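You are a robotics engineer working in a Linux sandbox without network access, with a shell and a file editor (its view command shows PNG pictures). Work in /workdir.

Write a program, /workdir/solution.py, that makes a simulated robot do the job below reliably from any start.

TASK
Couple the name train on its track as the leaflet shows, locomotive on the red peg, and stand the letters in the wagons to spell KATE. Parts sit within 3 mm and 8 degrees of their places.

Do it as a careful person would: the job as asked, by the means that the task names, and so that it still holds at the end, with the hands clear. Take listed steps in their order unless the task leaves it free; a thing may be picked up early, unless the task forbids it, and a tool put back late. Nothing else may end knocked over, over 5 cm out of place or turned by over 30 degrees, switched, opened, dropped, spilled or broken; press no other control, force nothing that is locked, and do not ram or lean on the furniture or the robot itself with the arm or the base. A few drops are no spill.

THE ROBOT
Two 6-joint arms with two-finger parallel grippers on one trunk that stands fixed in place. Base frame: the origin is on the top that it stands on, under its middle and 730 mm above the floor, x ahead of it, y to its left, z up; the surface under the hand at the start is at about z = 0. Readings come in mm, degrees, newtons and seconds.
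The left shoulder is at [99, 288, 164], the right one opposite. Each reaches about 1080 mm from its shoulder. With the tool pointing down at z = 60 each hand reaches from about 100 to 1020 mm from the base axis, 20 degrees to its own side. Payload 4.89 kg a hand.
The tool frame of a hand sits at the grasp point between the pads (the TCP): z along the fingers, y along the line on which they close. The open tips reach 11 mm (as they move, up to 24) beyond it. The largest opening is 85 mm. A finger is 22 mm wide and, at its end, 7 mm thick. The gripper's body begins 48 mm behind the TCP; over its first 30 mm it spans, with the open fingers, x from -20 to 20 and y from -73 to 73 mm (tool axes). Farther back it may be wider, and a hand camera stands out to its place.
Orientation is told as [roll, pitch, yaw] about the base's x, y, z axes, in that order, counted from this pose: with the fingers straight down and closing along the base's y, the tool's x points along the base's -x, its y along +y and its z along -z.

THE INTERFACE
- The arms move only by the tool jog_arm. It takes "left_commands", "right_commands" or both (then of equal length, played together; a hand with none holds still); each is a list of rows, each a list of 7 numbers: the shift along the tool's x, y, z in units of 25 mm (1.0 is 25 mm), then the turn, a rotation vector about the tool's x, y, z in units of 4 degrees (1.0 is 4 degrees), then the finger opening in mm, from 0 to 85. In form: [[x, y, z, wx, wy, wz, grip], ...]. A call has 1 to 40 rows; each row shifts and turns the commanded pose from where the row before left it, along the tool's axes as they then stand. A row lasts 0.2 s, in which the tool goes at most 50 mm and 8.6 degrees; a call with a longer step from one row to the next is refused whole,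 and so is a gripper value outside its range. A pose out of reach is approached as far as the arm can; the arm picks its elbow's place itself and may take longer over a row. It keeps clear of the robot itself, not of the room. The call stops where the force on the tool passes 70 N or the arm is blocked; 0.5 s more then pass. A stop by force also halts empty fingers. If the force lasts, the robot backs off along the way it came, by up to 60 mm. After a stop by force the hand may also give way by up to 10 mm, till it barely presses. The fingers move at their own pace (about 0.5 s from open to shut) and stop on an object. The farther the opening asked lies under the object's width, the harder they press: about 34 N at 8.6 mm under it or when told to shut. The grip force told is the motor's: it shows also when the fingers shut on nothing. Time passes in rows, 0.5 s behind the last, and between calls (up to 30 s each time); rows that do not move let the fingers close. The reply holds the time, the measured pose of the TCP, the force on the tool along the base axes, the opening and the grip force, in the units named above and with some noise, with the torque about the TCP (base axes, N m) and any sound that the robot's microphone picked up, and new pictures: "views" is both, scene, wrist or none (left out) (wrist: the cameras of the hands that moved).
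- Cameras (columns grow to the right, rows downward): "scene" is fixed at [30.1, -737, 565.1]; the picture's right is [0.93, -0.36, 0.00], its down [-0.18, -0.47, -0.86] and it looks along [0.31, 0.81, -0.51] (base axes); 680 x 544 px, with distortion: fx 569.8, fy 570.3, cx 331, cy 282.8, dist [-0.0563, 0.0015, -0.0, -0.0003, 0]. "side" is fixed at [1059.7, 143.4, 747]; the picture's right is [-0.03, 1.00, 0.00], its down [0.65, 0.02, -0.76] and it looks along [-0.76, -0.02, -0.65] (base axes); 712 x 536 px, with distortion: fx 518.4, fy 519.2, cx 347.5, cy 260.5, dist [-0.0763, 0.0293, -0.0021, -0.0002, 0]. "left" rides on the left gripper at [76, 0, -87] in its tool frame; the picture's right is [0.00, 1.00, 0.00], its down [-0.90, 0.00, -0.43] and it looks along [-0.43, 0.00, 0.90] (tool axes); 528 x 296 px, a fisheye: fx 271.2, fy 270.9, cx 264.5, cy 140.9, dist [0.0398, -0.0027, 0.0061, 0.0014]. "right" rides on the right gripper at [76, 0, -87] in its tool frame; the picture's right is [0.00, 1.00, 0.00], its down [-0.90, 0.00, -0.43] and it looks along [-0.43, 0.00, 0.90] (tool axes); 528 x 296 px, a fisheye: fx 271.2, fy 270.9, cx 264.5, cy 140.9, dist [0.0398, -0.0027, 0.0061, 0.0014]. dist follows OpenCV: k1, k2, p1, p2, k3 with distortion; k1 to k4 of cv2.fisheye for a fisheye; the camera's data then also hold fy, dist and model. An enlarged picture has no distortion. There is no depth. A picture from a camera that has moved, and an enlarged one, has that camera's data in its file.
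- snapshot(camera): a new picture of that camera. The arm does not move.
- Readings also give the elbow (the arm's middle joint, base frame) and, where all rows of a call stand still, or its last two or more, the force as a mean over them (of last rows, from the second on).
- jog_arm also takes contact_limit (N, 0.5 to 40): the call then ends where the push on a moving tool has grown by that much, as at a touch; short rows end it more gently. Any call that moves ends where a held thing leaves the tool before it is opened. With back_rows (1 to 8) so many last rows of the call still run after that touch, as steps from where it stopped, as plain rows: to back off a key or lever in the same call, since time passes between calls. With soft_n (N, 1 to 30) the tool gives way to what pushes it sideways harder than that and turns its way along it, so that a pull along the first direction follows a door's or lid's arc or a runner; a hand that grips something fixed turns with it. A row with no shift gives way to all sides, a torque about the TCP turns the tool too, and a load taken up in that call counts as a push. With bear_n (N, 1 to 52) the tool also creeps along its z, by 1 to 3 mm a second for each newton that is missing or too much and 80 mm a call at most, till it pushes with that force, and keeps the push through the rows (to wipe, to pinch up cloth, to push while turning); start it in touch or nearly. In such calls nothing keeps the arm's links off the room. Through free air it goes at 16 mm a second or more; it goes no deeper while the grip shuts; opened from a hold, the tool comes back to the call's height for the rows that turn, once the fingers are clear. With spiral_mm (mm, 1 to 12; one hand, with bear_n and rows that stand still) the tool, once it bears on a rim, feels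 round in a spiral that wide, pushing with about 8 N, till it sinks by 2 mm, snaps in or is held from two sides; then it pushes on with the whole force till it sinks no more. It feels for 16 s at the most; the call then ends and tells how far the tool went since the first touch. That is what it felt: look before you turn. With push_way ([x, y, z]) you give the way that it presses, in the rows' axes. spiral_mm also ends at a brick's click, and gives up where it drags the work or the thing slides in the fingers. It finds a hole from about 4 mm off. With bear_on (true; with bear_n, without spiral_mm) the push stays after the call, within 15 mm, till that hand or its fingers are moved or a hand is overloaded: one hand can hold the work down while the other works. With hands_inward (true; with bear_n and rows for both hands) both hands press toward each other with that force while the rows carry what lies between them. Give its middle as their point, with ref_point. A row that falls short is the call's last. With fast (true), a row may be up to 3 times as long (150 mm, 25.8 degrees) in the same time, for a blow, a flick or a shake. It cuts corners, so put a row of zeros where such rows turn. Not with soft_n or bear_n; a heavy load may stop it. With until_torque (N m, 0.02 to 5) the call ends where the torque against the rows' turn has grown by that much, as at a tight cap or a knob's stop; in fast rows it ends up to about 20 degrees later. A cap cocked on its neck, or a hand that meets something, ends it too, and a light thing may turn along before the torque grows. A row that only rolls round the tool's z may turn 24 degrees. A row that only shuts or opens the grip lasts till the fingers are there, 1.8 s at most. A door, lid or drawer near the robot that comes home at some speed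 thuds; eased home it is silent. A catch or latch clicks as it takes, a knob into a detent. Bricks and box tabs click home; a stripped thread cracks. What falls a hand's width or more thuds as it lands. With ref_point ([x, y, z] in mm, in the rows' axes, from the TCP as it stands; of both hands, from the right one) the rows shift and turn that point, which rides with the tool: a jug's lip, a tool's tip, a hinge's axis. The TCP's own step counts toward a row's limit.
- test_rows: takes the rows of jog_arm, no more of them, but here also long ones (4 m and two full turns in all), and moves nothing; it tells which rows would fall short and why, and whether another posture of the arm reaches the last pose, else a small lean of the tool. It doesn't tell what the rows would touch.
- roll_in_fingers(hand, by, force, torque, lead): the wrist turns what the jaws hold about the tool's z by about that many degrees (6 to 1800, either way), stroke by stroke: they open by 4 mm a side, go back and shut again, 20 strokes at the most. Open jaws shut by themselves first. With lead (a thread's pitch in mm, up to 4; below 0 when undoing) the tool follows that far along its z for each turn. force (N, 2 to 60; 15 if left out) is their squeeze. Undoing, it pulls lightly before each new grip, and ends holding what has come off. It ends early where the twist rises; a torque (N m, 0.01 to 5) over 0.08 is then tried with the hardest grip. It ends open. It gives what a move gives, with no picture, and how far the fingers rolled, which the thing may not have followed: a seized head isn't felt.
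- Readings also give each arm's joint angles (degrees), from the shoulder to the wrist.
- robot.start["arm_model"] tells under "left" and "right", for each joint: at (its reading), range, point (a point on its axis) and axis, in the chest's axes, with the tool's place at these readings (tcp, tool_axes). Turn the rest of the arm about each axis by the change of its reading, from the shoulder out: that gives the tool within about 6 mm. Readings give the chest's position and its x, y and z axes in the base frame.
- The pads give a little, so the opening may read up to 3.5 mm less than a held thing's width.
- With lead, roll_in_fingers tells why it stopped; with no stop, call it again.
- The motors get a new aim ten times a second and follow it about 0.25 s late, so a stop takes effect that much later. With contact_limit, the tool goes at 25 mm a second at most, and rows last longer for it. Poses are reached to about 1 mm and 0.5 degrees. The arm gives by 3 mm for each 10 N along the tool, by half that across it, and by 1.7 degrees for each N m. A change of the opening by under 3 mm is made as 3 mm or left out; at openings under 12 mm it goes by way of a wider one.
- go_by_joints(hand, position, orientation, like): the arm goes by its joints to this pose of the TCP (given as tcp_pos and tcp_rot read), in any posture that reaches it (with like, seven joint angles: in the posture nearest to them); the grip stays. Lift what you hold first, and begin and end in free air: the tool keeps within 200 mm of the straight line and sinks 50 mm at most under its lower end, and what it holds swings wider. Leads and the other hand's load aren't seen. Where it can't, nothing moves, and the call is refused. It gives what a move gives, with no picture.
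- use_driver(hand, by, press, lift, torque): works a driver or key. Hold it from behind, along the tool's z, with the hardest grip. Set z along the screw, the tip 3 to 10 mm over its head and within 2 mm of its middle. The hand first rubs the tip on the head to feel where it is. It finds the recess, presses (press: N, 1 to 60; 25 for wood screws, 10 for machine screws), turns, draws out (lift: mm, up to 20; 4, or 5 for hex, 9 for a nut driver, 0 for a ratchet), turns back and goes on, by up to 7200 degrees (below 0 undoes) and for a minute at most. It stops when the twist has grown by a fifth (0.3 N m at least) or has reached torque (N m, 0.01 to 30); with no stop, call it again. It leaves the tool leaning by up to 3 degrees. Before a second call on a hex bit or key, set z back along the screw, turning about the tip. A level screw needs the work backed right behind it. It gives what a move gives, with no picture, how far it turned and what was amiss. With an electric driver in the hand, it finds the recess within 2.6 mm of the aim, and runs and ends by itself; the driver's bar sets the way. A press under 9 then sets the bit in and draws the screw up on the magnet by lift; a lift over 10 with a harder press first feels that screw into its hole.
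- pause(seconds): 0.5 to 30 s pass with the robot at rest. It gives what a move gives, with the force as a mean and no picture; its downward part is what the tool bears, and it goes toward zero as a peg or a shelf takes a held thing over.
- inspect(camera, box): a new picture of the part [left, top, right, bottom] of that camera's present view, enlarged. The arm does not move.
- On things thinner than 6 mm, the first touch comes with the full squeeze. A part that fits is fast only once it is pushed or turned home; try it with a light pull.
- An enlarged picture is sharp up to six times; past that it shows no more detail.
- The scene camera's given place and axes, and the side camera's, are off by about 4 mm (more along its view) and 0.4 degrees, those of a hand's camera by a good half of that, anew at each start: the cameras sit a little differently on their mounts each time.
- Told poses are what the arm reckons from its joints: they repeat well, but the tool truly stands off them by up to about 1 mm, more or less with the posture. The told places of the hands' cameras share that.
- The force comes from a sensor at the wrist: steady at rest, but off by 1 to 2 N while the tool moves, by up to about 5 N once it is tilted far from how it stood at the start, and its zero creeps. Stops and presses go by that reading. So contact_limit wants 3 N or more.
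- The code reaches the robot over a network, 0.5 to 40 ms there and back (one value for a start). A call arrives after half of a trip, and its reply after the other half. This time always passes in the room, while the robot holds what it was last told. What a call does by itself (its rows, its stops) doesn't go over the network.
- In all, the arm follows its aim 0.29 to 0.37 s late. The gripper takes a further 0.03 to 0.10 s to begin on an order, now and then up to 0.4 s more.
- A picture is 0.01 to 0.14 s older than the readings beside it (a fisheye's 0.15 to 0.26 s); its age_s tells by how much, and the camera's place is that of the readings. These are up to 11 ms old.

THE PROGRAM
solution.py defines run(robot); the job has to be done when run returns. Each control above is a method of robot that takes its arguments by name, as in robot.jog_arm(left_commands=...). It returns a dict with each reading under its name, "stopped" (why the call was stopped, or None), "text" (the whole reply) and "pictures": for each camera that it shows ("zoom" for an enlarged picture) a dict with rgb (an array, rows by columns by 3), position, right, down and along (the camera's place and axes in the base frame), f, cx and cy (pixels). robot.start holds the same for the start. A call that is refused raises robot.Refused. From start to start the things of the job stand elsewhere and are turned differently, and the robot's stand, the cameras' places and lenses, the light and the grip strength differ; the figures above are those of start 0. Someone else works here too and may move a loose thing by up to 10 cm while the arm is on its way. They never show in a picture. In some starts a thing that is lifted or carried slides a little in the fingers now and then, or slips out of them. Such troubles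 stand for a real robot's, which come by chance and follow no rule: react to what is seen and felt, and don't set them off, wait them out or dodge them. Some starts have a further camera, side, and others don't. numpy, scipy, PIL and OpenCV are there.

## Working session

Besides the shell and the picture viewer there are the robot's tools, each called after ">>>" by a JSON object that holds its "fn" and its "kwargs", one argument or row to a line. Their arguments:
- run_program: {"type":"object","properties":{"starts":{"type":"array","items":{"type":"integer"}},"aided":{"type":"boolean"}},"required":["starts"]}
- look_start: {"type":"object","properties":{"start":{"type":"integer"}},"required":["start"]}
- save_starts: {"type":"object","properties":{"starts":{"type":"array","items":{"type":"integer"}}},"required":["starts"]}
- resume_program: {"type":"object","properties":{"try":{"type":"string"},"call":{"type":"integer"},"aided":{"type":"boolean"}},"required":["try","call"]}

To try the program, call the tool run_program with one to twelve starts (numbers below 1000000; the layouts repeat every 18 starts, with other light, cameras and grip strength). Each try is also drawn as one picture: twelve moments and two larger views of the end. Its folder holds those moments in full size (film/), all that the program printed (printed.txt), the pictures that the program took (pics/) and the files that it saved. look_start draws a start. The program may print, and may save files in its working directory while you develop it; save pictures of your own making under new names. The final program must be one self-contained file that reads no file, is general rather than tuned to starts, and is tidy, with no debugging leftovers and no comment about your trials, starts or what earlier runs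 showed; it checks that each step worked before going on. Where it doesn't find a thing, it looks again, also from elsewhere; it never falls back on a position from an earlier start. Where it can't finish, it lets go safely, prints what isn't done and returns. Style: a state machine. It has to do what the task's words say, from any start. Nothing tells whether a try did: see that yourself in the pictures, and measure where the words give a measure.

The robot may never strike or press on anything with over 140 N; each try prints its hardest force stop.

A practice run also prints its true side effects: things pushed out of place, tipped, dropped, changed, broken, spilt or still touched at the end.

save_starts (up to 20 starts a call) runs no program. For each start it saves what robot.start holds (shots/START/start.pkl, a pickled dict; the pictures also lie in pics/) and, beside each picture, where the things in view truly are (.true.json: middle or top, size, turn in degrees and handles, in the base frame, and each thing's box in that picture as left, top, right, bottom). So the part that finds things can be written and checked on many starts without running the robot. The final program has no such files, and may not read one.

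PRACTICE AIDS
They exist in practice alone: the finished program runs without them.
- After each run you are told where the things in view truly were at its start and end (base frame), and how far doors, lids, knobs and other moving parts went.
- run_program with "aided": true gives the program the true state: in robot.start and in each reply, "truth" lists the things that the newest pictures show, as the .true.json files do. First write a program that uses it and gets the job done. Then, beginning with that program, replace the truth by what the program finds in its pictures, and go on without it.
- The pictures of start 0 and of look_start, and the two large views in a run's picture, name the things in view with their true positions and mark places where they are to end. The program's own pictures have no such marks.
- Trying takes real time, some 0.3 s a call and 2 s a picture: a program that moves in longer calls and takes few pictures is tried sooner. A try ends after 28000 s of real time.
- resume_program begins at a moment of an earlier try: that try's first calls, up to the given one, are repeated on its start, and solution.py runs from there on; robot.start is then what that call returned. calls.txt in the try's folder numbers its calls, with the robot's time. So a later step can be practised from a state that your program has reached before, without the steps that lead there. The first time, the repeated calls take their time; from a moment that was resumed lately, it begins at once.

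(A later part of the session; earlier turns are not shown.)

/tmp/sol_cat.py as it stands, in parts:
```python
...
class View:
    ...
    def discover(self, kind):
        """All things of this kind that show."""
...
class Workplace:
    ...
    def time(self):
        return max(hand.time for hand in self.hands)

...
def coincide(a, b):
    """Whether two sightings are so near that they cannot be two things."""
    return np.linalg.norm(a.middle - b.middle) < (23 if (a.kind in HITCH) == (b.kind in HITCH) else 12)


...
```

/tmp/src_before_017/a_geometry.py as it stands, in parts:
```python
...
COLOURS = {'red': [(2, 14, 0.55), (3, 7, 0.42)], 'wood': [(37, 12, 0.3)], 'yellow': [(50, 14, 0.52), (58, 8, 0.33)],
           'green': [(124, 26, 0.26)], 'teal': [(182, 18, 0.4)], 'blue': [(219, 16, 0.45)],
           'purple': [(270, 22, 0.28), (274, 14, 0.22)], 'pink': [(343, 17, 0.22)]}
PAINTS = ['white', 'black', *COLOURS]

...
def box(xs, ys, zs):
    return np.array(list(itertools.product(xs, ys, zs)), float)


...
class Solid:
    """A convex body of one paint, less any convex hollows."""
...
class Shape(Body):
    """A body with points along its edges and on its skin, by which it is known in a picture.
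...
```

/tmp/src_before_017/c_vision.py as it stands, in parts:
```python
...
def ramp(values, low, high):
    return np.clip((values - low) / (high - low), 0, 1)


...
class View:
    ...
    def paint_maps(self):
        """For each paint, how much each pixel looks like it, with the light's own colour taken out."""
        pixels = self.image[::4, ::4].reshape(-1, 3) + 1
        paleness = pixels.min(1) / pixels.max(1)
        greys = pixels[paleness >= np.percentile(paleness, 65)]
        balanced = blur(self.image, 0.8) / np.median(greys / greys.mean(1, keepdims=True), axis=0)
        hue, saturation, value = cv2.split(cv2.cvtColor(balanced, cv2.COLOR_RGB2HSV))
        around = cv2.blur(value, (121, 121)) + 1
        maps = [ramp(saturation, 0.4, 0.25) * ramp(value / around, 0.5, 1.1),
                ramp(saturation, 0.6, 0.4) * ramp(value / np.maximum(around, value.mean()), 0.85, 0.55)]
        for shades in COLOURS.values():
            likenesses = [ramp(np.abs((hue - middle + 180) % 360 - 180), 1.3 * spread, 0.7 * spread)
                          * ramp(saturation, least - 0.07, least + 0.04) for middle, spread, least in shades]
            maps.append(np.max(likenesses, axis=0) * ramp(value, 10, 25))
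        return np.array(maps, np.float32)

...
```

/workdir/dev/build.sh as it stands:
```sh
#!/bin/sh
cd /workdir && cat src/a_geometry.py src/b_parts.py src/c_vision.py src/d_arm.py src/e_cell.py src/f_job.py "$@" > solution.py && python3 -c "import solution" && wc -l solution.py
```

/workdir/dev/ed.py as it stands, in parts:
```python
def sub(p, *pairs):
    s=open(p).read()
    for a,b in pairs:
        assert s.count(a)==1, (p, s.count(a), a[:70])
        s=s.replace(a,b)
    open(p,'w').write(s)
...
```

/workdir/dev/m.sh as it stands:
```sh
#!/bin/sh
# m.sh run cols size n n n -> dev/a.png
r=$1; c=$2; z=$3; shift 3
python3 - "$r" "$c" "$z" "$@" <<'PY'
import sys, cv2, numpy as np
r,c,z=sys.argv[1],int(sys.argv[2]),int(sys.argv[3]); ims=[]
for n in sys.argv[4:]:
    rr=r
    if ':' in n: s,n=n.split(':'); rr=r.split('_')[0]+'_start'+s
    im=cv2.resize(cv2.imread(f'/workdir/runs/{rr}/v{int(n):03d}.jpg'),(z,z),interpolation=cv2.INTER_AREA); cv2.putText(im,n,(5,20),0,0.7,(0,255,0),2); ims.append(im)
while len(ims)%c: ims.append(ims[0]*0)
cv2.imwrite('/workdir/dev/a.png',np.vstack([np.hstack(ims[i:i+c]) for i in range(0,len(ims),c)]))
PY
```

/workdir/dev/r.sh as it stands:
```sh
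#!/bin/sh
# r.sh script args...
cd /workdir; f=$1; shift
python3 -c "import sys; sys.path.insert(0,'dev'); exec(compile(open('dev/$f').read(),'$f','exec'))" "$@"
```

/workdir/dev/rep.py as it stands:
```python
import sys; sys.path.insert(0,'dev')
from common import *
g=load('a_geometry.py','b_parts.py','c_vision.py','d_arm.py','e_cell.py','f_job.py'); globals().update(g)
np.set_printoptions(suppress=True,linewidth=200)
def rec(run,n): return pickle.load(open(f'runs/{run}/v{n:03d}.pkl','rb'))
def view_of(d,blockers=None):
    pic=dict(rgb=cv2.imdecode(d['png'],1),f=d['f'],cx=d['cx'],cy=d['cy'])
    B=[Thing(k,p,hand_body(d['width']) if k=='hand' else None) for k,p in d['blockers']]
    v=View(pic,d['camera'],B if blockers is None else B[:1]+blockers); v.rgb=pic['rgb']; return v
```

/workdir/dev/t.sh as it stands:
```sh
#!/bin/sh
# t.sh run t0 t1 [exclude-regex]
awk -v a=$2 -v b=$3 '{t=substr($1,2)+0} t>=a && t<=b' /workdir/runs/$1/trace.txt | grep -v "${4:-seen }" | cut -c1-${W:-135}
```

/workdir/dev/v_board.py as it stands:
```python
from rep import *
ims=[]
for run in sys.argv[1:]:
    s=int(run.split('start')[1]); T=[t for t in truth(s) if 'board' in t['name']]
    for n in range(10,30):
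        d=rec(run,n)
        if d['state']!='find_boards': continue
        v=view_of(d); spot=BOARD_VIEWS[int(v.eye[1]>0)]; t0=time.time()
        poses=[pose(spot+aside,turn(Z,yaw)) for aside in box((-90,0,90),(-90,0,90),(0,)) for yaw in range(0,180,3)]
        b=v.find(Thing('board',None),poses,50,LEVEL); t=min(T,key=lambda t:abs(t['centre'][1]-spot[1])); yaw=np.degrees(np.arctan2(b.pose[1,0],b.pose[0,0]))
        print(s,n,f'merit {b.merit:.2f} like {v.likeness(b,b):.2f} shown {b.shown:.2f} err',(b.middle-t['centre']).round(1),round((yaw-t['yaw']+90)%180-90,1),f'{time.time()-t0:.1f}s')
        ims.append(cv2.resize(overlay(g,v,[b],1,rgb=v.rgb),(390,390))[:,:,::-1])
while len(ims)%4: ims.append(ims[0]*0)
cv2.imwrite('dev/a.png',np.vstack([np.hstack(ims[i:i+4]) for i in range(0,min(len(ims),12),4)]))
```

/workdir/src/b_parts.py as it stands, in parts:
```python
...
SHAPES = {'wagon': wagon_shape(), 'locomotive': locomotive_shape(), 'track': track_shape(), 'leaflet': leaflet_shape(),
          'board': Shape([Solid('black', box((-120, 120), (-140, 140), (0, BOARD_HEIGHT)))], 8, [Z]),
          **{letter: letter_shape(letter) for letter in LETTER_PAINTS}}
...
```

View /workdir/dev/a.png

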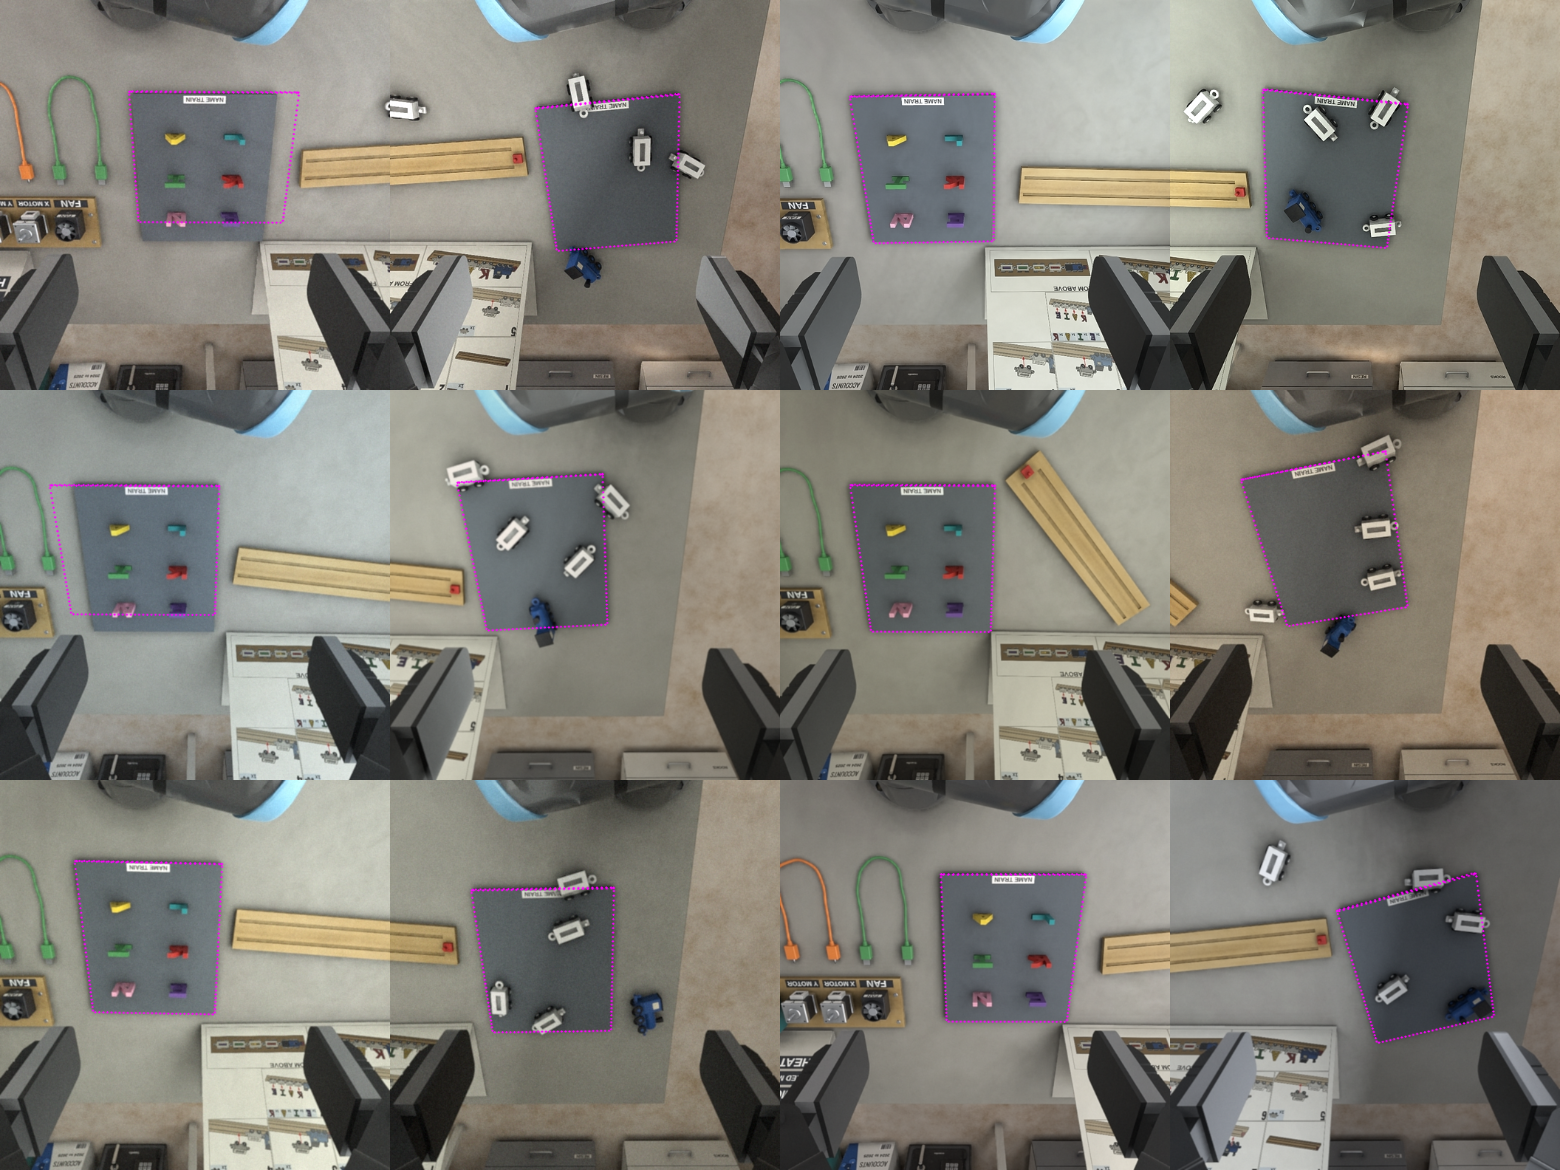

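```bash
cd /workdir; cat > /tmp/e4.py <<'E'
import sys; sys.path.insert(0,'dev')
from ed import sub
sub('src/a_geometry.py',("PAINTS = ['white', 'black', *COLOURS]","PAINTS = ['white', 'black', 'grey', *COLOURS]"))
sub('src/b_parts.py',("Shape([Solid('black', box((-120, 120)","Shape([Solid('grey', box((-120, 120)"))
sub('src/c_vision.py',("""ramp(value / np.maximum(around, value.mean()), 0.85, 0.55)]""","""ramp(value / np.maximum(around, value.mean()), 0.85, 0.55),
                ramp(saturation, 0.5, 0.35) * ramp(value / value.mean(), 1.1, 0.95)]"""))
E
python3 /tmp/e4.py; dev/r.sh v_board.py 017_start{72,73,74,76,77,78,79,80,83,85,88,89}
```

```text
72 20 merit 0.63 like 1.00 shown 1.00 err [-0.3  1.3 -0.3] -0.0 0.2s
72 21 merit 0.43 like 1.00 shown 1.00 err [0.1 1.2 0.2] 0.4 0.3s
73 20 merit 0.49 like 1.00 shown 1.00 err [1.  0.2 0.2] 0.8 0.2s
73 21 merit 0.57 like 1.00 shown 1.00 err [ 2.2 -2.1  0.2] -0.6 0.2s
74 20 merit 0.44 like 1.00 shown 1.00 err [ 3.4  2.5 -0.3] -0.3 0.2s
74 21 merit 0.57 like 1.00 shown 1.00 err [ 3.9  1.  -0.3] 0.1 0.3s
76 20 merit 0.56 like 1.00 shown 1.00 err [ 3.  -2.1 -0.1] -0.4 0.2s
76 21 merit 0.62 like 1.00 shown 1.00 err [ 3.2 -2.4  0.1] 0.2 0.1s
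77 20 merit 0.69 like 1.00 shown 1.00 err [-0.1  2.3 -0.4] -0.0 0.1s
77 21 merit 0.63 like 1.00 shown 1.00 err [-0.9 -0.  -0. ] 0.5 0.1s
78 20 merit 0.86 like 1.00 shown 1.00 err [ 0.7 -1.1 -0.4] -0.1 0.2s
78 21 merit 0.40 like 1.00 shown 1.00 err [ 26.8 696.7   0.4] 14.9 0.2s
79 20 merit 0.70 like 1.00 shown 1.00 err [ 5.1 -0.2 -0.4] -0.5 0.2s
79 21 merit 0.58 like 1.00 shown 1.00 err [ 4.7 -0.5  0.1] -0.4 0.2s
80 20 merit 0.76 like 1.00 shown 1.00 err [ 0.6  2.9 -0.1] 0.1 0.2s
80 21 merit 0.54 like 1.00 shown 1.00 err [ 2.1  2.1 -0.1] -0.1 0.2s
83 20 merit 0.53 like 1.00 shown 0.95 err [-21.9  13.   -0. ] 89.9 0.1s
83 21 merit 0.51 like 1.00 shown 1.00 err [-0.2  0.7  0.3] 0.3 0.1s
85 20 merit 0.77 like 1.00 shown 1.00 err [-4.   0.   0.5] -0.0 0.1s
85 21 merit 0.46 like 1.00 shown 1.00 err [-1.1 -1.   0. ] -0.4 0.2s
88 20 merit 0.68 like 1.00 shown 1.00 err [-0.1  1.4 -0.5] 0.0 0.2s
88 21 merit 0.57 like 1.00 shown 1.00 err [ 1.6 -0.4 -0.1] -0.0 0.2s
89 20 merit 0.81 like 1.00 shown 1.00 err [1.5 0.3 0. ] 0.0 0.2s
89 21 merit 0.65 like 1.00 shown 1.00 err [ 4.4  1.1 -0. ] 0.1 0.1s
```

```bash
cd /workdir; W=125 dev/t.sh 017_start73 620 815 "seen \|travel\|STOPPED\|track\|fit wagon\|fit loco\|grip 85" | awk '/fit K|find K/{k=$0; next} {if(k)print k; k=""; print}' | head -90
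```

```text
[621]   view 83
[621]     fit K s0.62 sh1.00 d [-0.28  0.01 -0.19  0.32  0.51  0.03]
[623]   feel left to [328.9  -4.7  76.3] off [ 0.3  0.5 -0.6] F [1.1, 0.4, 0.7]
[627]   feel left to [353.7  -6.6  51.6] off [-0.6  0.6  0.3] F [1.5, 0.8, 0.1]
[629]   grip 0 -> 51.1 F [0.8, 1.0, 2.8]
[631]   feel left to [353.1  -6.   65.9] off [ 0.2  0.2 -0.3] F [1.8, 0.7, -0.2]
[631] SET_DOWN step 5 call 342 
[634]   view 84
[634]     find K s0.64 sh0.99 d [-1.16  1.13 -0.04  0.38  0.59  1.67]
[636]   feel left to [249.5 -58.1  54.3] off [ 0.3 -0.1  1. ] F [1.6, 0.6, 0.1]
[641]   feel left to [249.5 -58.1  34.3] off [-0.  -0.2  3.6] F [1.6, 0.9, 0.7]
[642]   grip 61 -> 60.7 F [1.5, 0.9, 0.5]
[644]   feel left to [213.6 -55.1  72.5] off [ 3.5 -0.3 -3.6] F [1.8, 0.8, 0.2]
[644] CHOOSE step 5 call 349 
[644] EXAMINE step 5 call 349 K [269.9 -60.2  17.5] yaw -12.0 tilt 90.0 up [ 1. -0.  0.]
[648]   view 85
[648]     fit K s0.23 sh1.00 d [ 0.81 -0.52  0.11 -0.44  0.63  0.69]
[648] MAKE_PLAN step 5 call 353 K [271.8 -60.2  16.1] yaw -9.8 tilt 90.0 up [ 1.   -0.01  0.  ]
[657] PICK step 5 call 357 right w8 o30 cost 4.0 z [-0.71  0.   -0.71] x [ 0.71  0.   -0.71] stop None
[662]   view 86
[662]     fit K s0.66 sh1.00 d [-0.23  0.25  0.14  0.27  0.09 -0.16]
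[664]   feel right to [274.5 -21.   59.7] off [-0.3  0.1 -0. ] F [1.7, -0.1, 0.4]
[668]   feel right to [272.9 -45.7  35. ] off [-0.1 -0.2  0. ] F [1.9, -0.7, 0.2]
[669]   grip 0 -> 7.8 F [2.0, -0.6, 0.7]
[671]   feel right to [272.9 -45.7  49. ] off [-0.1 -0.1  0.1] F [1.6, -1.2, -0.8]
[671] PUT_IN_PLACE step 5 call 364 
[678]   view 87
[678]     find K s0.61 sh0.74 d [-5.68 -0.    0.55 -0.43  3.95 -0.28]
[681]   feel right to [397.  -31.7  83.5] off [-0.1  0.2  0.3] F [-2.3, -0.1, 0.8]
[681]   view 88
[681]     find K s0.59 sh0.83 d [ -2.76  -0.1   -3.61   0.15 -14.63   0.39]
[682]   feel right to [397.7 -31.6  83.7] off [0.4 0.5 0.3] F [-2.3, 0.2, 0.8]
[682]   view 89
[682]     find K s0.58 sh0.74 d [-5.47 -0.12  0.15 -1.06  4.09 -0.22]
[684]   feel right to [397.2 -31.9  83.7] off [0.9 0.9 0.3] F [-2.3, 0.0, 0.7]
[684]   view 90
[684]     find K s0.58 sh0.74 d [-5.28 -0.07  0.1  -0.67  3.99 -0.06]
[686]   feel right to [397.7 -31.4  84. ] off [-0.7 -0.  -0.5] F [-1.9, 0.1, 1.0]
[686]   view 91
[686]     find K s0.56 sh0.82 d [ -3.05  -0.3   -3.53  -0.11 -14.49   0.98]
[688]   feel right to [396.9 -31.5  69.2] off [ 0.7 -0.5 10.5] F [-1.5, 0.1, 2.4]
[688]   view 92
[688]     find K s0.55 sh0.83 d [ -3.48  -0.21  -3.53  -0.02 -15.67   0.37]
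[688]   home? False K [ 0.6  -0.09  8.9   0.36  0.29  0.31]
[690]   view 93
[690]     find K s0.54 sh0.86 d [ -3.49  -0.01  -3.47  -0.51 -14.27  -0.09]
[692]   feel right to [398.  -31.2  84.3] off [ 0.   0.3 -0.8] F [-2.1, -0.1, 0.6]
[692]   view 94
[692]     find K s0.54 sh0.83 d [ -3.95  -0.16  -3.44  -0.64 -13.77   0.34]
[695]   feel right to [398.  -30.9  69.3] off [ 0.1 -0.4 10.1] F [-1.8, -0.8, 0.7]
[695]   view 95
[695]     find K s0.48 sh0.85 d [ -2.55  -0.12  -3.78  -0.62 -18.48   0.23]
[695]   home? False K [ 1.29  0.16  8.35 -0.44  0.38 -0.33]
[697]   view 96
[697]     find K s0.48 sh1.00 d [ -5.13   0.07  -3.61   0.25 -13.58  -0.08]
[699]   feel right to [397.7 -32.3  84.5] off [-0.7  0.6 -0.3] F [-2.3, 0.2, 0.4]
[699]   view 97
[699]     find K s0.57 sh0.82 d [ -4.97  -0.13  -3.59   0.13 -13.45   0.49]
[701]   feel right to [397.5 -32.1  83.8] off [-0.2 -0.4  0.3] F [-2.0, 0.2, -0.1]
[701]   view 98
[701]     find K s0.51 sh0.86 d [ -4.61  -0.07  -3.66   0.17 -13.81   0.2 ]
[704]   feel right to [397.5 -32.1  69.1] off [ 0.1 -0.2  9.3] F [-1.8, -0.7, 1.2]
[704]   view 99
[704]     find K s0.43 sh1.00 d [-19.23  -0.11  -0.17   0.15   3.34   0.17]
[704]   home? False K [1.34 0.13 6.93 0.75 1.07 0.53]
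[706]   view 100
[706]     find K s0.49 sh0.71 d [-4.6   0.43  1.07  0.05  3.73 -1.31]
[708]   feel right to [398.  -31.2  84.5] off [-0.5 -0.2  0. ] F [-2.4, -0.2, 0.0]
[708]   view 101
[708]     find K s0.48 sh0.96 d [-15.04   0.18   1.46  -0.24   6.31   0.02]
[709]   feel right to [398.6 -30.9  84.4] off [ 0.1 -0.5  0.1] F [-2.1, -0.5, 0.3]
[709]   view 102
[709]     find K s0.41 sh0.96 d [-15.77   0.     0.39  -0.53   3.3   -0.25]
[711]   feel right to [398.  -30.9  84.3] off [-0.3 -0.5  0.1] F [-1.6, -0.5, 0.7]
[711]   view 103
[711]     find K s0.50 sh0.75 d [-2.63  0.24  1.   -0.93  3.81 -0.74]
[714]   feel right to [398.  -30.9  69.8] off [-0.3 -0.6  8.4] F [-2.4, -0.9, 1.8]
[714]   view 104
[714]     find K s0.41 sh1.00 d [-17.65   0.05   0.29  -0.45   3.81  -0.23]
[714]   home? False K [ 0.64 -0.22  6.75  0.48  0.58  0.1 ]
[716]   view 105
[716]     find K s0.62 sh0.74 d [-3.32  0.34  0.37 -0.65  1.57 -0.73]
[718]   feel right to [398.6 -30.5  85.8] off [-0.3  0.2 -0.3] F [-2.4, -0.3, -0.1]
[718]   view 106
[718]     find K s0.47 sh0.89 d [-16.77  -0.32   2.93   0.48   7.73   0.3 ]
[721]   feel right to [398.3 -30.3  71.3] off [ 0.  -0.6  6.4] F [-1.7, -0.6, 1.7]
[721]   view 107
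[721]     find K s0.44 sh0.75 d [-11.25  -0.31   1.29  -0.03   4.25   0.3 ]
[721]   home? False K [ 1.63  0.59  5.03  0.57  0.83 -0.36]
[723]   view 108
```

```bash
cd /workdir; W=140 dev/t.sh 017_start73 733 1100 "seen [^K]\|travel\|STOPPED\|track\|fit \|find \|grip\|feel" | awk '/view/{v=$3; next} {print $0, "(v" v ")"}' | head -50; dev/m.sh 017_start73 4 390 86 87 88 92 99 107 111 113
```

```text
[734] RECOVER step 5 call 419 the part does not go into its place (v113)
[739] LOOK_ROUND step 5 call 422  (v113)
[748] INSPECT step 5 call 427  (v114)
[755]   home? True locomotive [-0.3   0.05 -0.04 -0.3   0.43  0.37] (v116)
[758]   home? True wagon [-0.39  0.22  0.27 -0.2   0.    0.83] (v117)
[764]   home? True wagon [ 0.08 -0.11 -0.04  0.2  -0.26 -0.33] (v118)
[766]   home? True wagon [ 0.66 -0.09  0.1   0.15 -0.26  0.42] (v119)
[769]   home? True wagon [ 0.74  0.25  0.1   0.2  -0.29  0.5 ] (v120)
[769] CHOOSE step 5 call 445  (v120)
[769] RESUME step 5 call 445  (v120)
[769] PUT_IN_PLACE step 5 call 445  (v120)
[791]   home? False K [ 0.99 -0.07  4.12 -0.84  0.45  0.24] (v126)
[802]   home? True K [ 1.48  0.06  3.14 -0.37  0.56  0.23] (v131)
[802] LET_GO step 5 call 470  (v131)
[807]   OVER the part did not stay in its place (v132)
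[807] CHOOSE step 5 call 473  (v132)
[807] EXAMINE step 5 call 473 K [399.  -13.2  60.6] yaw -90.4 tilt 0.4 up [-0.01 -0.    1.  ] (v132)
[812]   OVER the part is no longer where it was (v133)
[812] CHOOSE step 5 call 477  (v133)
[812] SEARCH step 5 call 477 the part is no longer where it was (v133)
[828]     seen K [392.9 -30.1  35.5] yaw -101.2 tilt 34.6 s0.38 sh0.60 (v137)
[828] CHOOSE step 5 call 489  (v137)
[828] EXAMINE step 5 call 489 K [392.8 -32.1  36. ] yaw -101.0 tilt 145.2 up [-0.54  0.18 -0.82] (v137)
[836]   OVER the part is no longer where it was (v138)
[836] CHOOSE step 5 call 492  (v138)
[836] SEARCH step 5 call 492 the part is no longer where it was (v138)
[1042] CHOOSE step 5 call 588  (v164)
[1042] SEARCH step 5 call 588 the part was not found (v164)
[1060]     seen K [408.4 -37.   39.3] yaw -95.2 tilt 79.1 s0.55 sh0.62 (v168)
[1060] CHOOSE step 5 call 600  (v168)
[1060] EXAMINE step 5 call 600 K [408.4 -37.   39.3] yaw -95.2 tilt 79.1 up [-0.98 -0.01  0.19] (v168)
[1069]   OVER the part is no longer where it was (v169)
[1069] CHOOSE step 5 call 603  (v169)
[1069] SEARCH step 5 call 603 the part is no longer where it was (v169)
[1081]     seen K [395.3 -36.2  44. ] yaw -109.6 tilt 68.6 s0.71 sh0.77 (v172)
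[1081] CHOOSE step 5 call 612  (v172)
[1081] EXAMINE step 5 call 612 K [395.3 -36.2  44. ] yaw -109.6 tilt 68.6 up [-0.92 -0.11  0.36] (v172)
[1087] MAKE_PLAN step 5 call 615 K [394.9 -34.3  47.3] yaw -92.9 tilt 73.6 up [-0.96 -0.02  0.28] (v173)
[1094] PICK step 5 call 619 right w8 o30 cost 2.3 z [ 0.47  0.   -0.88] x [ 0.88 -0.    0.47] stop None (v173)
```

View /workdir/dev/a.png

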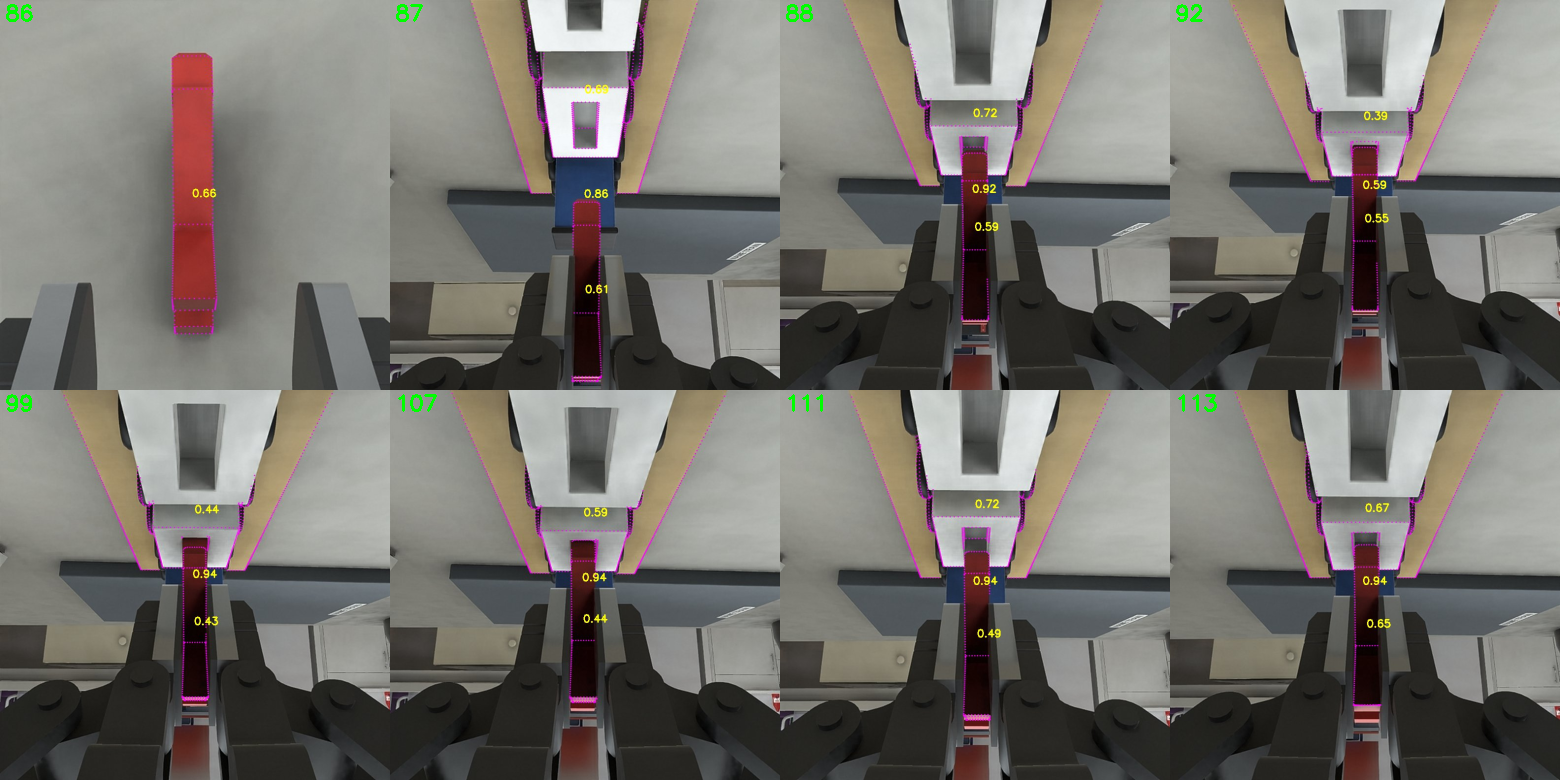

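```bash
cd /workdir; dev/m.sh 017_start73 4 390 132 133 134 137 138 168 169 173; W=140 dev/t.sh 017_start73 802 840 "travel\|STOPPED\|track\|wagon\|loco\|grip\|feel\| [AETLN] " | head -40
```

```text
[802]   view 131
[802]     fit K s0.35 sh0.72 d [ 0.06 -0.23  0.29  0.17 -0.25  0.11]
[802]     fit K s0.49 sh0.71 d [-0.11 -0.1   0.28  0.29  0.12 -0.22]
[802]     fit K s0.51 sh0.69 d [ 1.28 -0.36  1.38 -0.53 -0.71 -0.05]
[802]     find K s0.42 sh1.00 d [-26.52  -0.68   2.28  -0.59   0.64   1.71]
[802]   home? True K [ 1.48  0.06  3.14 -0.37  0.56  0.23]
[802] LET_GO step 5 call 470 
[807]   view 132
[807]     fit K s0.11 sh0.91 d [-0.78 -0.55  0.09 -1.48  1.73 -1.11]
[807]   OVER the part did not stay in its place
[807] CHOOSE step 5 call 473 
[807] EXAMINE step 5 call 473 K [399.  -13.2  60.6] yaw -90.4 tilt 0.4 up [-0.01 -0.    1.  ]
[812]   view 133
[812]     find K s0.04 sh0.93 d [14.58  1.58 -0.26 -1.1  -4.59 -1.67]
[812]   OVER the part is no longer where it was
[812] CHOOSE step 5 call 477 
[812] SEARCH step 5 call 477 the part is no longer where it was
[816]   view 134
[819]   view 135
[824]   view 136
[828]   view 137
[828]     seen K [392.9 -30.1  35.5] yaw -101.2 tilt 34.6 s0.38 sh0.60
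[828]     fit K s0.42 sh0.60 d [ 1.54 -0.01 -1.53 -0.03 -0.29 -0.24]
[828]     fit K s0.41 sh0.50 d [-1.59  0.   -1.43 -0.07  0.07 -0.11]
[828]     fit K s0.31 sh0.59 d [ 0.59  0.07  0.52  0.09 -0.08 -0.18]
[828] CHOOSE step 5 call 489 
[828] EXAMINE step 5 call 489 K [392.8 -32.1  36. ] yaw -101.0 tilt 145.2 up [-0.54  0.18 -0.82]
[836]   view 138
[836]     find K s0.05 sh0.61 d [-0.26 -0.51  1.78 -6.27 -3.24 -0.81]
[836]   OVER the part is no longer where it was
[836] CHOOSE step 5 call 492 
[836] SEARCH step 5 call 492 the part is no longer where it was
[839]   view 139
```

View /workdir/dev/a.png

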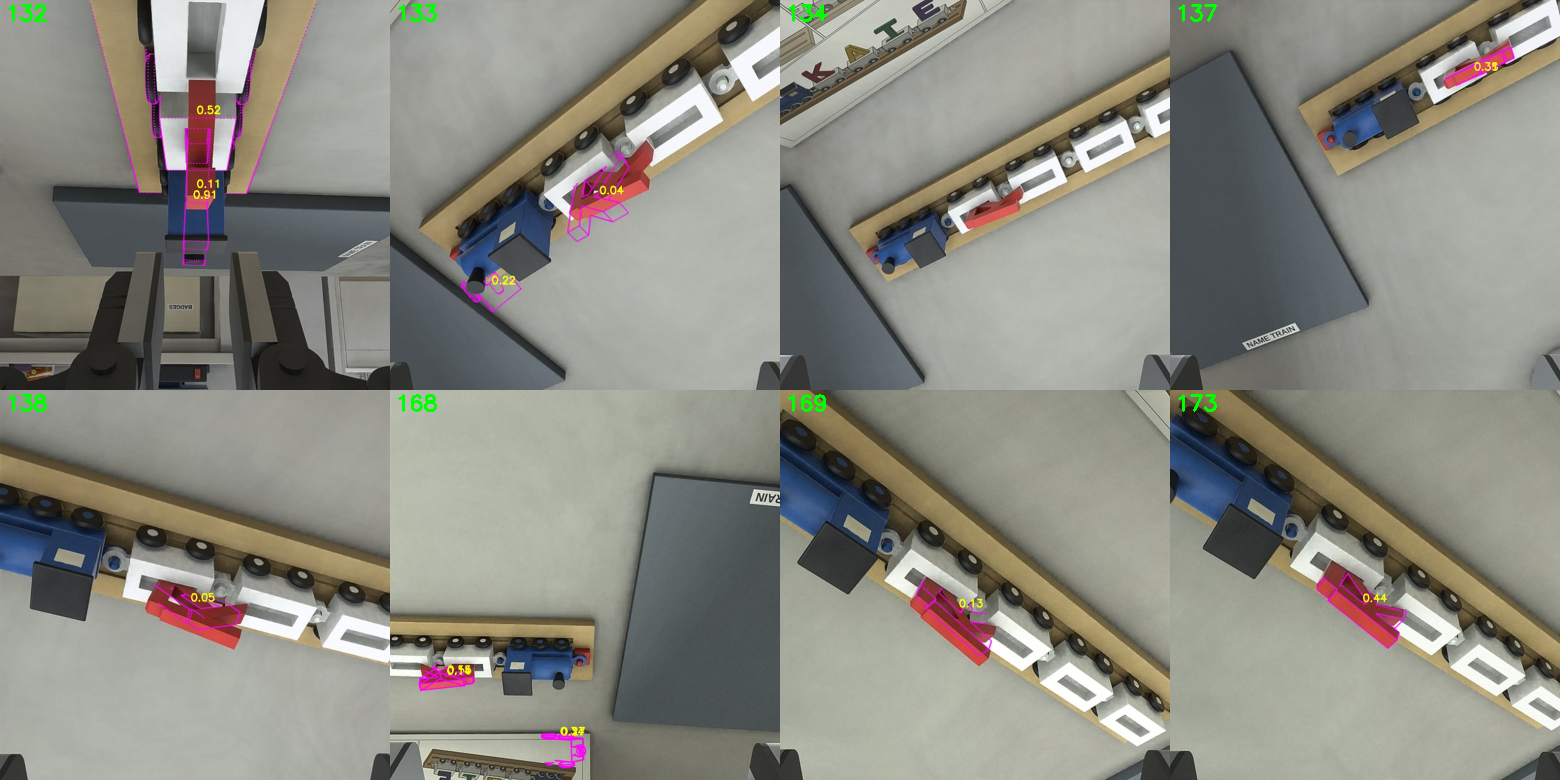

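```bash
cd /workdir; X="seen \|travel\|STOPPED\|fit \|CHOOSE\|grip 85"; echo 77; W=130 dev/t.sh 017_start77 525 549 "$X\|find [^A]"; echo 80; W=130 dev/t.sh 017_start80 470 505 "$X\|find [^w]"; echo 83; W=130 dev/t.sh 017_start83 285 322 "$X\|find [^w]"; echo 88;  W=130 dev/t.sh 017_start88 670 712 "$X\|find [^A]"
```

```text
77
[527]   view 71
[527]     find A s0.63 sh1.00 d [ 1.29 -0.68 -0.5   0.49  0.21  0.92]
[527] MAKE_PLAN step 6 call 261 A [ 282.4 -458.8   31.7] yaw -91.3 tilt 0.1 up [-0.  0.  1.]
[527] PICK step 6 call 263 right w8 o30 cost 0.0 z [ 0.  0. -1.] x [ 1. -0.  0.] stop None
[541]   view 72
[541]     find A s0.85 sh1.00 d [ 0.91 -1.3  -1.15 -0.05  0.49  0.16]
[544]   feel right to [ 281.1 -460.    84.2] off [0.9 1.  0.2] F [0.5, 0.2, -0.1]
[548]   feel right to [ 281.2 -459.8   49.2] off [-0.8 -0.5  4.7] F [0.1, 0.4, 0.1]
[548] RECOVER step 6 call 268 the fingers met something on their way to the part
80
[472]   feel left to [401.2   7.8 104.7] off [ 0.3 -0.1 -3.1] F [0.5, 0.2, 0.0]
[472]   view 60
[472]   home? True wagon [ 0.06  0.18  0.46  0.14 -0.02 -0.11]
[472] ACCEPT step 2 call 248 
[472] EXAMINE step 3 call 248 wagon [450.7 405.   29.8] yaw -164.5 tilt 1.5 up [-0.01 -0.03  1.  ]
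[478]   view 61
[478]     find wagon s0.69 sh1.00 d [-1.43  1.08 -2.34  1.18 -0.29  0.11]
[478] MAKE_PLAN step 3 call 252 wagon [452.6 404.6  27. ] yaw -164.3 tilt 0.4 up [-0.   -0.01  1.  ]
[478] PICK step 3 call 254 left w26 o48 cost 3.0 z [ 0.  0. -1.] x [ 1. -0.  0.] stop None
[484]   view 62
[484]     find wagon s0.65 sh1.00 d [-0.08  0.03  0.44 -0.02  0.01 -0.18]
[487]   feel left to [451.7 403.9  91. ] off [-0.   0.1 -0.6] F [0.9, 0.5, 0.5]
[491]   feel left to [451.8 404.1  56. ] off [-0.  -0.1  0.4] F [1.1, -0.3, 0.4]
[492]   grip 0 -> 0.0 F [0.8, -0.1, 0.1]
[492] RECOVER step 3 call 260 the fingers did not close on the part as meant
[494]   grip 10 -> 9.9 F [0.8, -0.3, 0.1]
[498]   feel left to [451.7 403.8 106. ] off [-0.4 -0.1 -0.3] F [0.3, 0.5, -0.4]
[499] EXAMINE step 3 call 264 wagon [402.2 502.   17.9] yaw -38.7 tilt 1.2 up [-0.01  0.02  1.  ]
[503]   view 63
[503]     find wagon s0.70 sh1.00 d [ 1.66  0.49 -2.39 -0.7  -0.5  -0.1 ]
[503] MAKE_PLAN step 3 call 268 wagon [404.  501.7  15.3] yaw -38.8 tilt 0.3 up [-0.  0.  1.]
[503] PICK step 3 call 270 left w26 o48 cost 0.0 z [ 0.  0. -1.] x [-1.  0.  0.] stop None
83
[286]   feel left to [363.4 -50.8 106. ] off [-0.   0.2 -3. ] F [0.3, -0.2, -0.7]
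[286]   view 42
[286]   home? True wagon [-0.4   0.02  0.21  0.24 -0.08  0.08]
[286] ACCEPT step 2 call 149 
[286] EXAMINE step 3 call 149 wagon [214.3 253.7  14.4] yaw -119.8 tilt 0.7 up [-0.01  0.01  1.  ]
[292]   view 43
[292]     find wagon s0.73 sh1.00 d [ 0.48 -0.22  0.47 -0.94 -0.17  0.17]
[292] MAKE_PLAN step 3 call 153 wagon [214.  253.3  15. ] yaw -119.6 tilt 0.4 up [-0.   -0.01  1.  ]
[292] PICK step 3 call 155 left w26 o48 cost 1.2 z [-0.26  0.   -0.97] x [-0.97  0.    0.26] stop None
[300]   view 44
[300]     find wagon s0.72 sh1.00 d [ 0.06  0.26  0.43  0.65  0.08 -0.2 ]
[302]   feel left to [205.6 238.9  79.2] off [-0.1  0.9 -0.9] F [0.5, -1.7, 0.2]
[306]   feel left to [210.3 246.9  45.4] off [-0.3  0.5  0.6] F [0.2, -1.3, -0.4]
[307]   grip 0 -> 0.0 F [-0.1, -1.2, -0.6]
[307] RECOVER step 3 call 161 the fingers did not close on the part as meant
[310]   grip 10 -> 9.9 F [0.3, -1.4, -0.5]
[313]   feel left to [203.7 235.6  93.7] off [0.2 0.2 0.2] F [0.3, -0.5, -1.1]
[314] EXAMINE step 3 call 165 wagon [493.3 377.   25.9] yaw -17.7 tilt 0.2 up [ 0. -0.  1.]
[319]   view 45
[319]     find wagon s0.71 sh1.00 d [ 0.06 -0.32  0.55  0.66  0.01  0.52]
[319] MAKE_PLAN step 3 call 169 wagon [493.2 376.5  26.5] yaw -17.2 tilt 0.6 up [0.   0.01 1.  ]
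[319] PICK step 3 call 171 left w26 o48 cost 0.0 z [ 0.  0. -1.] x [-1.  0.  0.] stop None
88
[670]   feel left to [191.8 173.5  26.4] off [ 0.5 -0.3  3.5] F [-0.3, -0.1, 1.3]
[671]   grip 61 -> 61.3 F [-0.4, 0.6, 0.5]
[674]   feel left to [159.6 162.3  66.1] off [ 0.6  0.2 -0.4] F [-0.1, 0.1, 0.6]
[674] EXAMINE step 6 call 362 A [210.6 179.6  18. ] yaw 112.7 tilt 88.4 up [ 1.   -0.    0.03]
[678]   view 91
[678]     find A s0.14 sh1.00 d [ 0.08  6.36  2.93  2.46 -4.37 -2.71]
[678] MAKE_PLAN step 6 call 366 A [211.6 178.1  12.7] yaw -71.0 tilt 106.5 up [ 0.96 -0.   -0.28]
[687] PICK step 6 call 370 right w8 o30 cost 4.0 z [-0.71  0.   -0.71] x [ 0.71  0.   -0.71] stop None
[694]   view 92
[694]     find A s0.89 sh1.00 d [ 0.26 -0.71  0.68  0.46 -1.07 -0.51]
[696]   feel right to [229.8 131.1  40.9] off [ 4.3 -6.5 24. ] F [-2.5, -0.4, 2.1]
[696] RECOVER step 6 call 374 the fingers met something on their way to the part
[700]   grip 40 -> 40.0 F [-2.2, -0.4, 2.3]
[703]   feel right to [248.8  83.   88.6] off [-0.9  0.5 -0.6] F [-2.7, -0.2, 2.3]
[703] EXAMINE step 6 call 378 A [212.7 177.8  12.3] yaw -69.3 tilt 107.6 up [ 0.95  0.   -0.3 ]
```

```bash
cd /workdir; X="seen \|travel\|STOPPED\|fit \|CHOOSE\|grip 85\|feel"; W=130 dev/t.sh 017_start89 862 1010 "$X\|find [^T]"
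```

```text
[863]   view 114
[863]   home? True K [-0.17 -0.01  0.13  0.3   0.06 -0.03]
[866]   view 115
[866]   home? True A [-0.34  0.39 -0.09  0.51  0.26  0.51]
[866] EXAMINE step 7 call 477 T [348.3 171.5  34.9] yaw 30.6 tilt 85.5 up [ 0.29 -0.95  0.08]
[870]   view 116
[870]     find T s0.01 sh1.00 d [ 1.82  0.39 11.26 -1.54  2.76  3.64]
[870]   OVER the part is no longer where it was
[870] EXAMINE step 7 call 480 T [346.7 189.6  18.7] yaw -142.7 tilt 69.9 up [0.05 0.94 0.34]
[876]   view 117
[876]     find T s0.76 sh1.00 d [ 2.09 -3.95 -3.55  1.33  0.4  -0.4 ]
[876] MAKE_PLAN step 7 call 483 T [346.2 185.6  11.7] yaw -142.5 tilt 71.4 up [0.04 0.95 0.32]
[876] PICK step 7 call 485 left w0 o0.0 cost 1.0 z [-0.04 -0.95 -0.32] x [ 0.79 -0.22  0.57] stop [401. 166.   4.]
[890]   view 118
[890]     find T s0.81 sh1.00 d [-0.14 -0.33 -0.55 -0.13  0.35 -0.49]
[890] DRAG step 7 call 488 [40.  0.  0.]
[896]   BEAR time_s: 902.9 | left_tcp_pos: [388.3, 184.4, 24.8] | left_tcp_rot: [0.4, -0.1, 0.1] | left_ft_force: [-0.3, -0.5, 0.4
[905] EXAMINE step 7 call 492 T [386.2 185.6  11.7] yaw -142.5 tilt 71.4 up [0.04 0.95 0.32]
[910]   view 119
[910]     find T s0.00 sh1.00 d [ 8.45  0.53  6.87  5.85 -0.92 -5.52]
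[910]   OVER the part is no longer where it was
[910] EXAMINE step 7 call 496 T [346.1 189.6  17.1] yaw 33.0 tilt 85.0 up [-0.01 -1.    0.09]
[918]   view 120
[918]     find T s0.34 sh0.99 d [ 2.16 -0.55 -9.44 -3.19 -1.03  0.88]
[918] MAKE_PLAN step 7 call 499 T [355.8 176.6  19.2] yaw -145.9 tilt 95.4 up [ 0.02  1.   -0.09]
[918] PICK step 7 call 501 left w51 o73 cost 6.0 z [ 0.71 -0.71  0.  ] x [ 0.71  0.71 -0.  ] stop [204.  53.  17.]
[929]   view 121
[929]     find T s0.38 sh1.00 d [ -4.34 -10.27  10.44  -0.98  -0.35  -1.03]
[929]   OVER the part is no longer where it was
[929] EXAMINE step 7 call 504 T [355.8 176.6  19.2] yaw -145.9 tilt 95.4 up [ 0.02  1.   -0.09]
[934]   view 122
[934]     find T s0.30 sh1.00 d [-6.11  0.07 12.91 -3.78 -0.8  -2.67]
[934] MAKE_PLAN step 7 call 508 T [355.4 194.4  17.9] yaw -147.8 tilt 88.6 up [0.02 1.   0.03]
[944] PICK step 7 call 512 right w34 o56 cost 5.0 z [ 0.   -0.71 -0.71] x [ 0.   -0.71  0.71] stop None
[951]   view 123
[951]     find T s0.43 sh1.00 d [ 5.69 -5.64 15.12 -1.73 -0.37 -0.95]
[951]   OVER the part is no longer where it was
[951] EXAMINE step 7 call 515 T [355.4 194.4  17.9] yaw -147.8 tilt 88.6 up [0.02 1.   0.03]
[963]   view 124
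[963]     find T s0.37 sh1.00 d [ 5.7  -3.93 -8.15 -0.8   0.52 -0.12]
[963] MAKE_PLAN step 7 call 520 T [354.6 184.3  14.2] yaw -147.2 tilt 87.8 up [0.02 1.   0.04]
[979] PICK step 7 call 524 right w9 o31 cost 9.3 z [ 0.   -0.87 -0.5 ] x [ 0.   -0.5   0.87] stop [180.  60.   0.]
[985]   view 125
[985]     find T s0.80 sh1.00 d [ 0.29 -9.08  2.41  1.61  0.17 -1.36]
[985]   OVER the part is no longer where it was
[985] EXAMINE step 7 call 527 T [354.6 184.3  14.2] yaw -147.2 tilt 87.8 up [0.02 1.   0.04]
[996]   view 126
[996]     find T s0.79 sh1.00 d [-0.77 -7.82  1.55  3.51  0.62 -0.55]
[996] MAKE_PLAN step 7 call 532 T [353.8 186.1   4.9] yaw -146.6 tilt 91.3 up [ 0.01  1.   -0.02]
[996] PICK step 7 call 534 left w51 o73 cost 6.0 z [ 0.71 -0.71  0.  ] x [ 0.71  0.71 -0.  ] stop [205.  54.  17.]
```

```bash
cd /workdir; W=200 dev/t.sh 017_start77 543 549 | grep STOPPED; W=260 dev/t.sh 017_start88 693 697 | grep STOPPED; cat > dev/v_disc.py <<'E'
from rep import *
import os
out={}
for run in sorted(glob.glob('runs/017_start*'))[int(sys.argv[2])::2]:
    run=run[5:]
    for f in sorted(glob.glob(f'runs/{run}/v*.pkl')):
        n=int(f[-7:-4]); d=rec(run,n)
        if d['state'] not in ('look_round','examine','search') or not d['part']: continue
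        if d['state']=='search' and n%3: continue
        v=view_of(d); k=d['part'][0]; t0=time.time()
        T=[t for t in v.discover(k) if not any(b.kind==k and coincide(b,t) for b in v.blockers)]
        out[run,n]=(d['state'],k,[(t.merit,t.pose,t.middle) for t in T],time.time()-t0)
pickle.dump(out,open(f'/tmp/disc_{sys.argv[1]}{sys.argv[2]}.pkl','wb'))
E
(dev/r.sh v_disc.py old 0 &); dev/r.sh v_disc.py old 1; sleep 30; ls -la /tmp/disc_*
```

```text
[696]   STOPPED stopped in row 4 (right hand): the arm was blocked (forearm on something outside); the commanded pose is now the measured one
-rw-r--r-- 1 agent agent 45386 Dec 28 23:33 /tmp/disc_old0.pkl
-rw-r--r-- 1 agent agent 42031 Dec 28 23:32 /tmp/disc_old1.pkl
```

```bash
cd /workdir; W=200 dev/t.sh 017_start88 678 720 "fit \|seen "; grep -n "37[0-5]" runs/017_start88/calls.txt | head -8 | cut -c1-220; grep -l "blocked" runs/*/trace.txt; grep -h "blocked" runs/*/trace.txt | cut -c1-140; dev/m.sh 017_start88 2 500 92 91
```

```text
[678]   grip 85 -> 85.0 F [0.1, 0.0, -0.2]
[678]   view 91
[678]     find A s0.14 sh1.00 d [ 0.08  6.36  2.93  2.46 -4.37 -2.71]
[678] MAKE_PLAN step 6 call 366 A [211.6 178.1  12.7] yaw -71.0 tilt 106.5 up [ 0.96 -0.   -0.28]
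[687]   travel left [125. 150. 650.] tilt 0 True
[687] PICK step 6 call 370 right w8 o30 cost 4.0 z [-0.71  0.   -0.71] x [ 0.71  0.   -0.71] stop None
[694]   travel right [234. 115.  52.] tilt 61 True
[694]   view 92
[694]     find A s0.89 sh1.00 d [ 0.26 -0.71  0.68  0.46 -1.07 -0.51]
[696]   STOPPED stopped in row 4 (right hand): the arm was blocked (forearm on something outside); the commanded pose is now the measured one
[696]   feel right to [229.8 131.1  40.9] off [ 4.3 -6.5 24. ] F [-2.5, -0.4, 2.1]
[696] RECOVER step 6 call 374 the fingers met something on their way to the part
[700]   grip 40 -> 40.0 F [-2.2, -0.4, 2.3]
[703]   feel right to [248.8  83.   88.6] off [-0.9  0.5 -0.6] F [-2.7, -0.2, 2.3]
[703] CHOOSE step 6 call 378 
[703] EXAMINE step 6 call 378 A [212.7 177.8  12.3] yaw -69.3 tilt 107.6 up [ 0.95  0.   -0.3 ]
[708]   travel right [ 125. -150.  650.] tilt 0 True
[713]   travel left [152. 199. 183.] tilt 19 True
[713]   view 93
[713]     find A s0.79 sh1.00 d [-1.64  0.26 -0.43 -0.    0.59  0.3 ]
[713] MAKE_PLAN step 6 call 383 A [211.9 178.6  11.5] yaw -70.4 tilt 107.0 up [ 0.96 -0.   -0.29]
189:189 370.6 s jog_arm
190:190 370.6 s inspect
191:191 372.8 s jog_arm
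370:370 687.5 s test_rows
371:371 687.6 s test_rows
372:372 693.9 s jog_arm
373:373 693.9 s inspect
374:374 696.0 s jog_arm
runs/017_start88/trace.txt
[696]   STOPPED stopped in row 4 (right hand): the arm was blocked (forearm on something outside); the commanded pose is now the measured on
```

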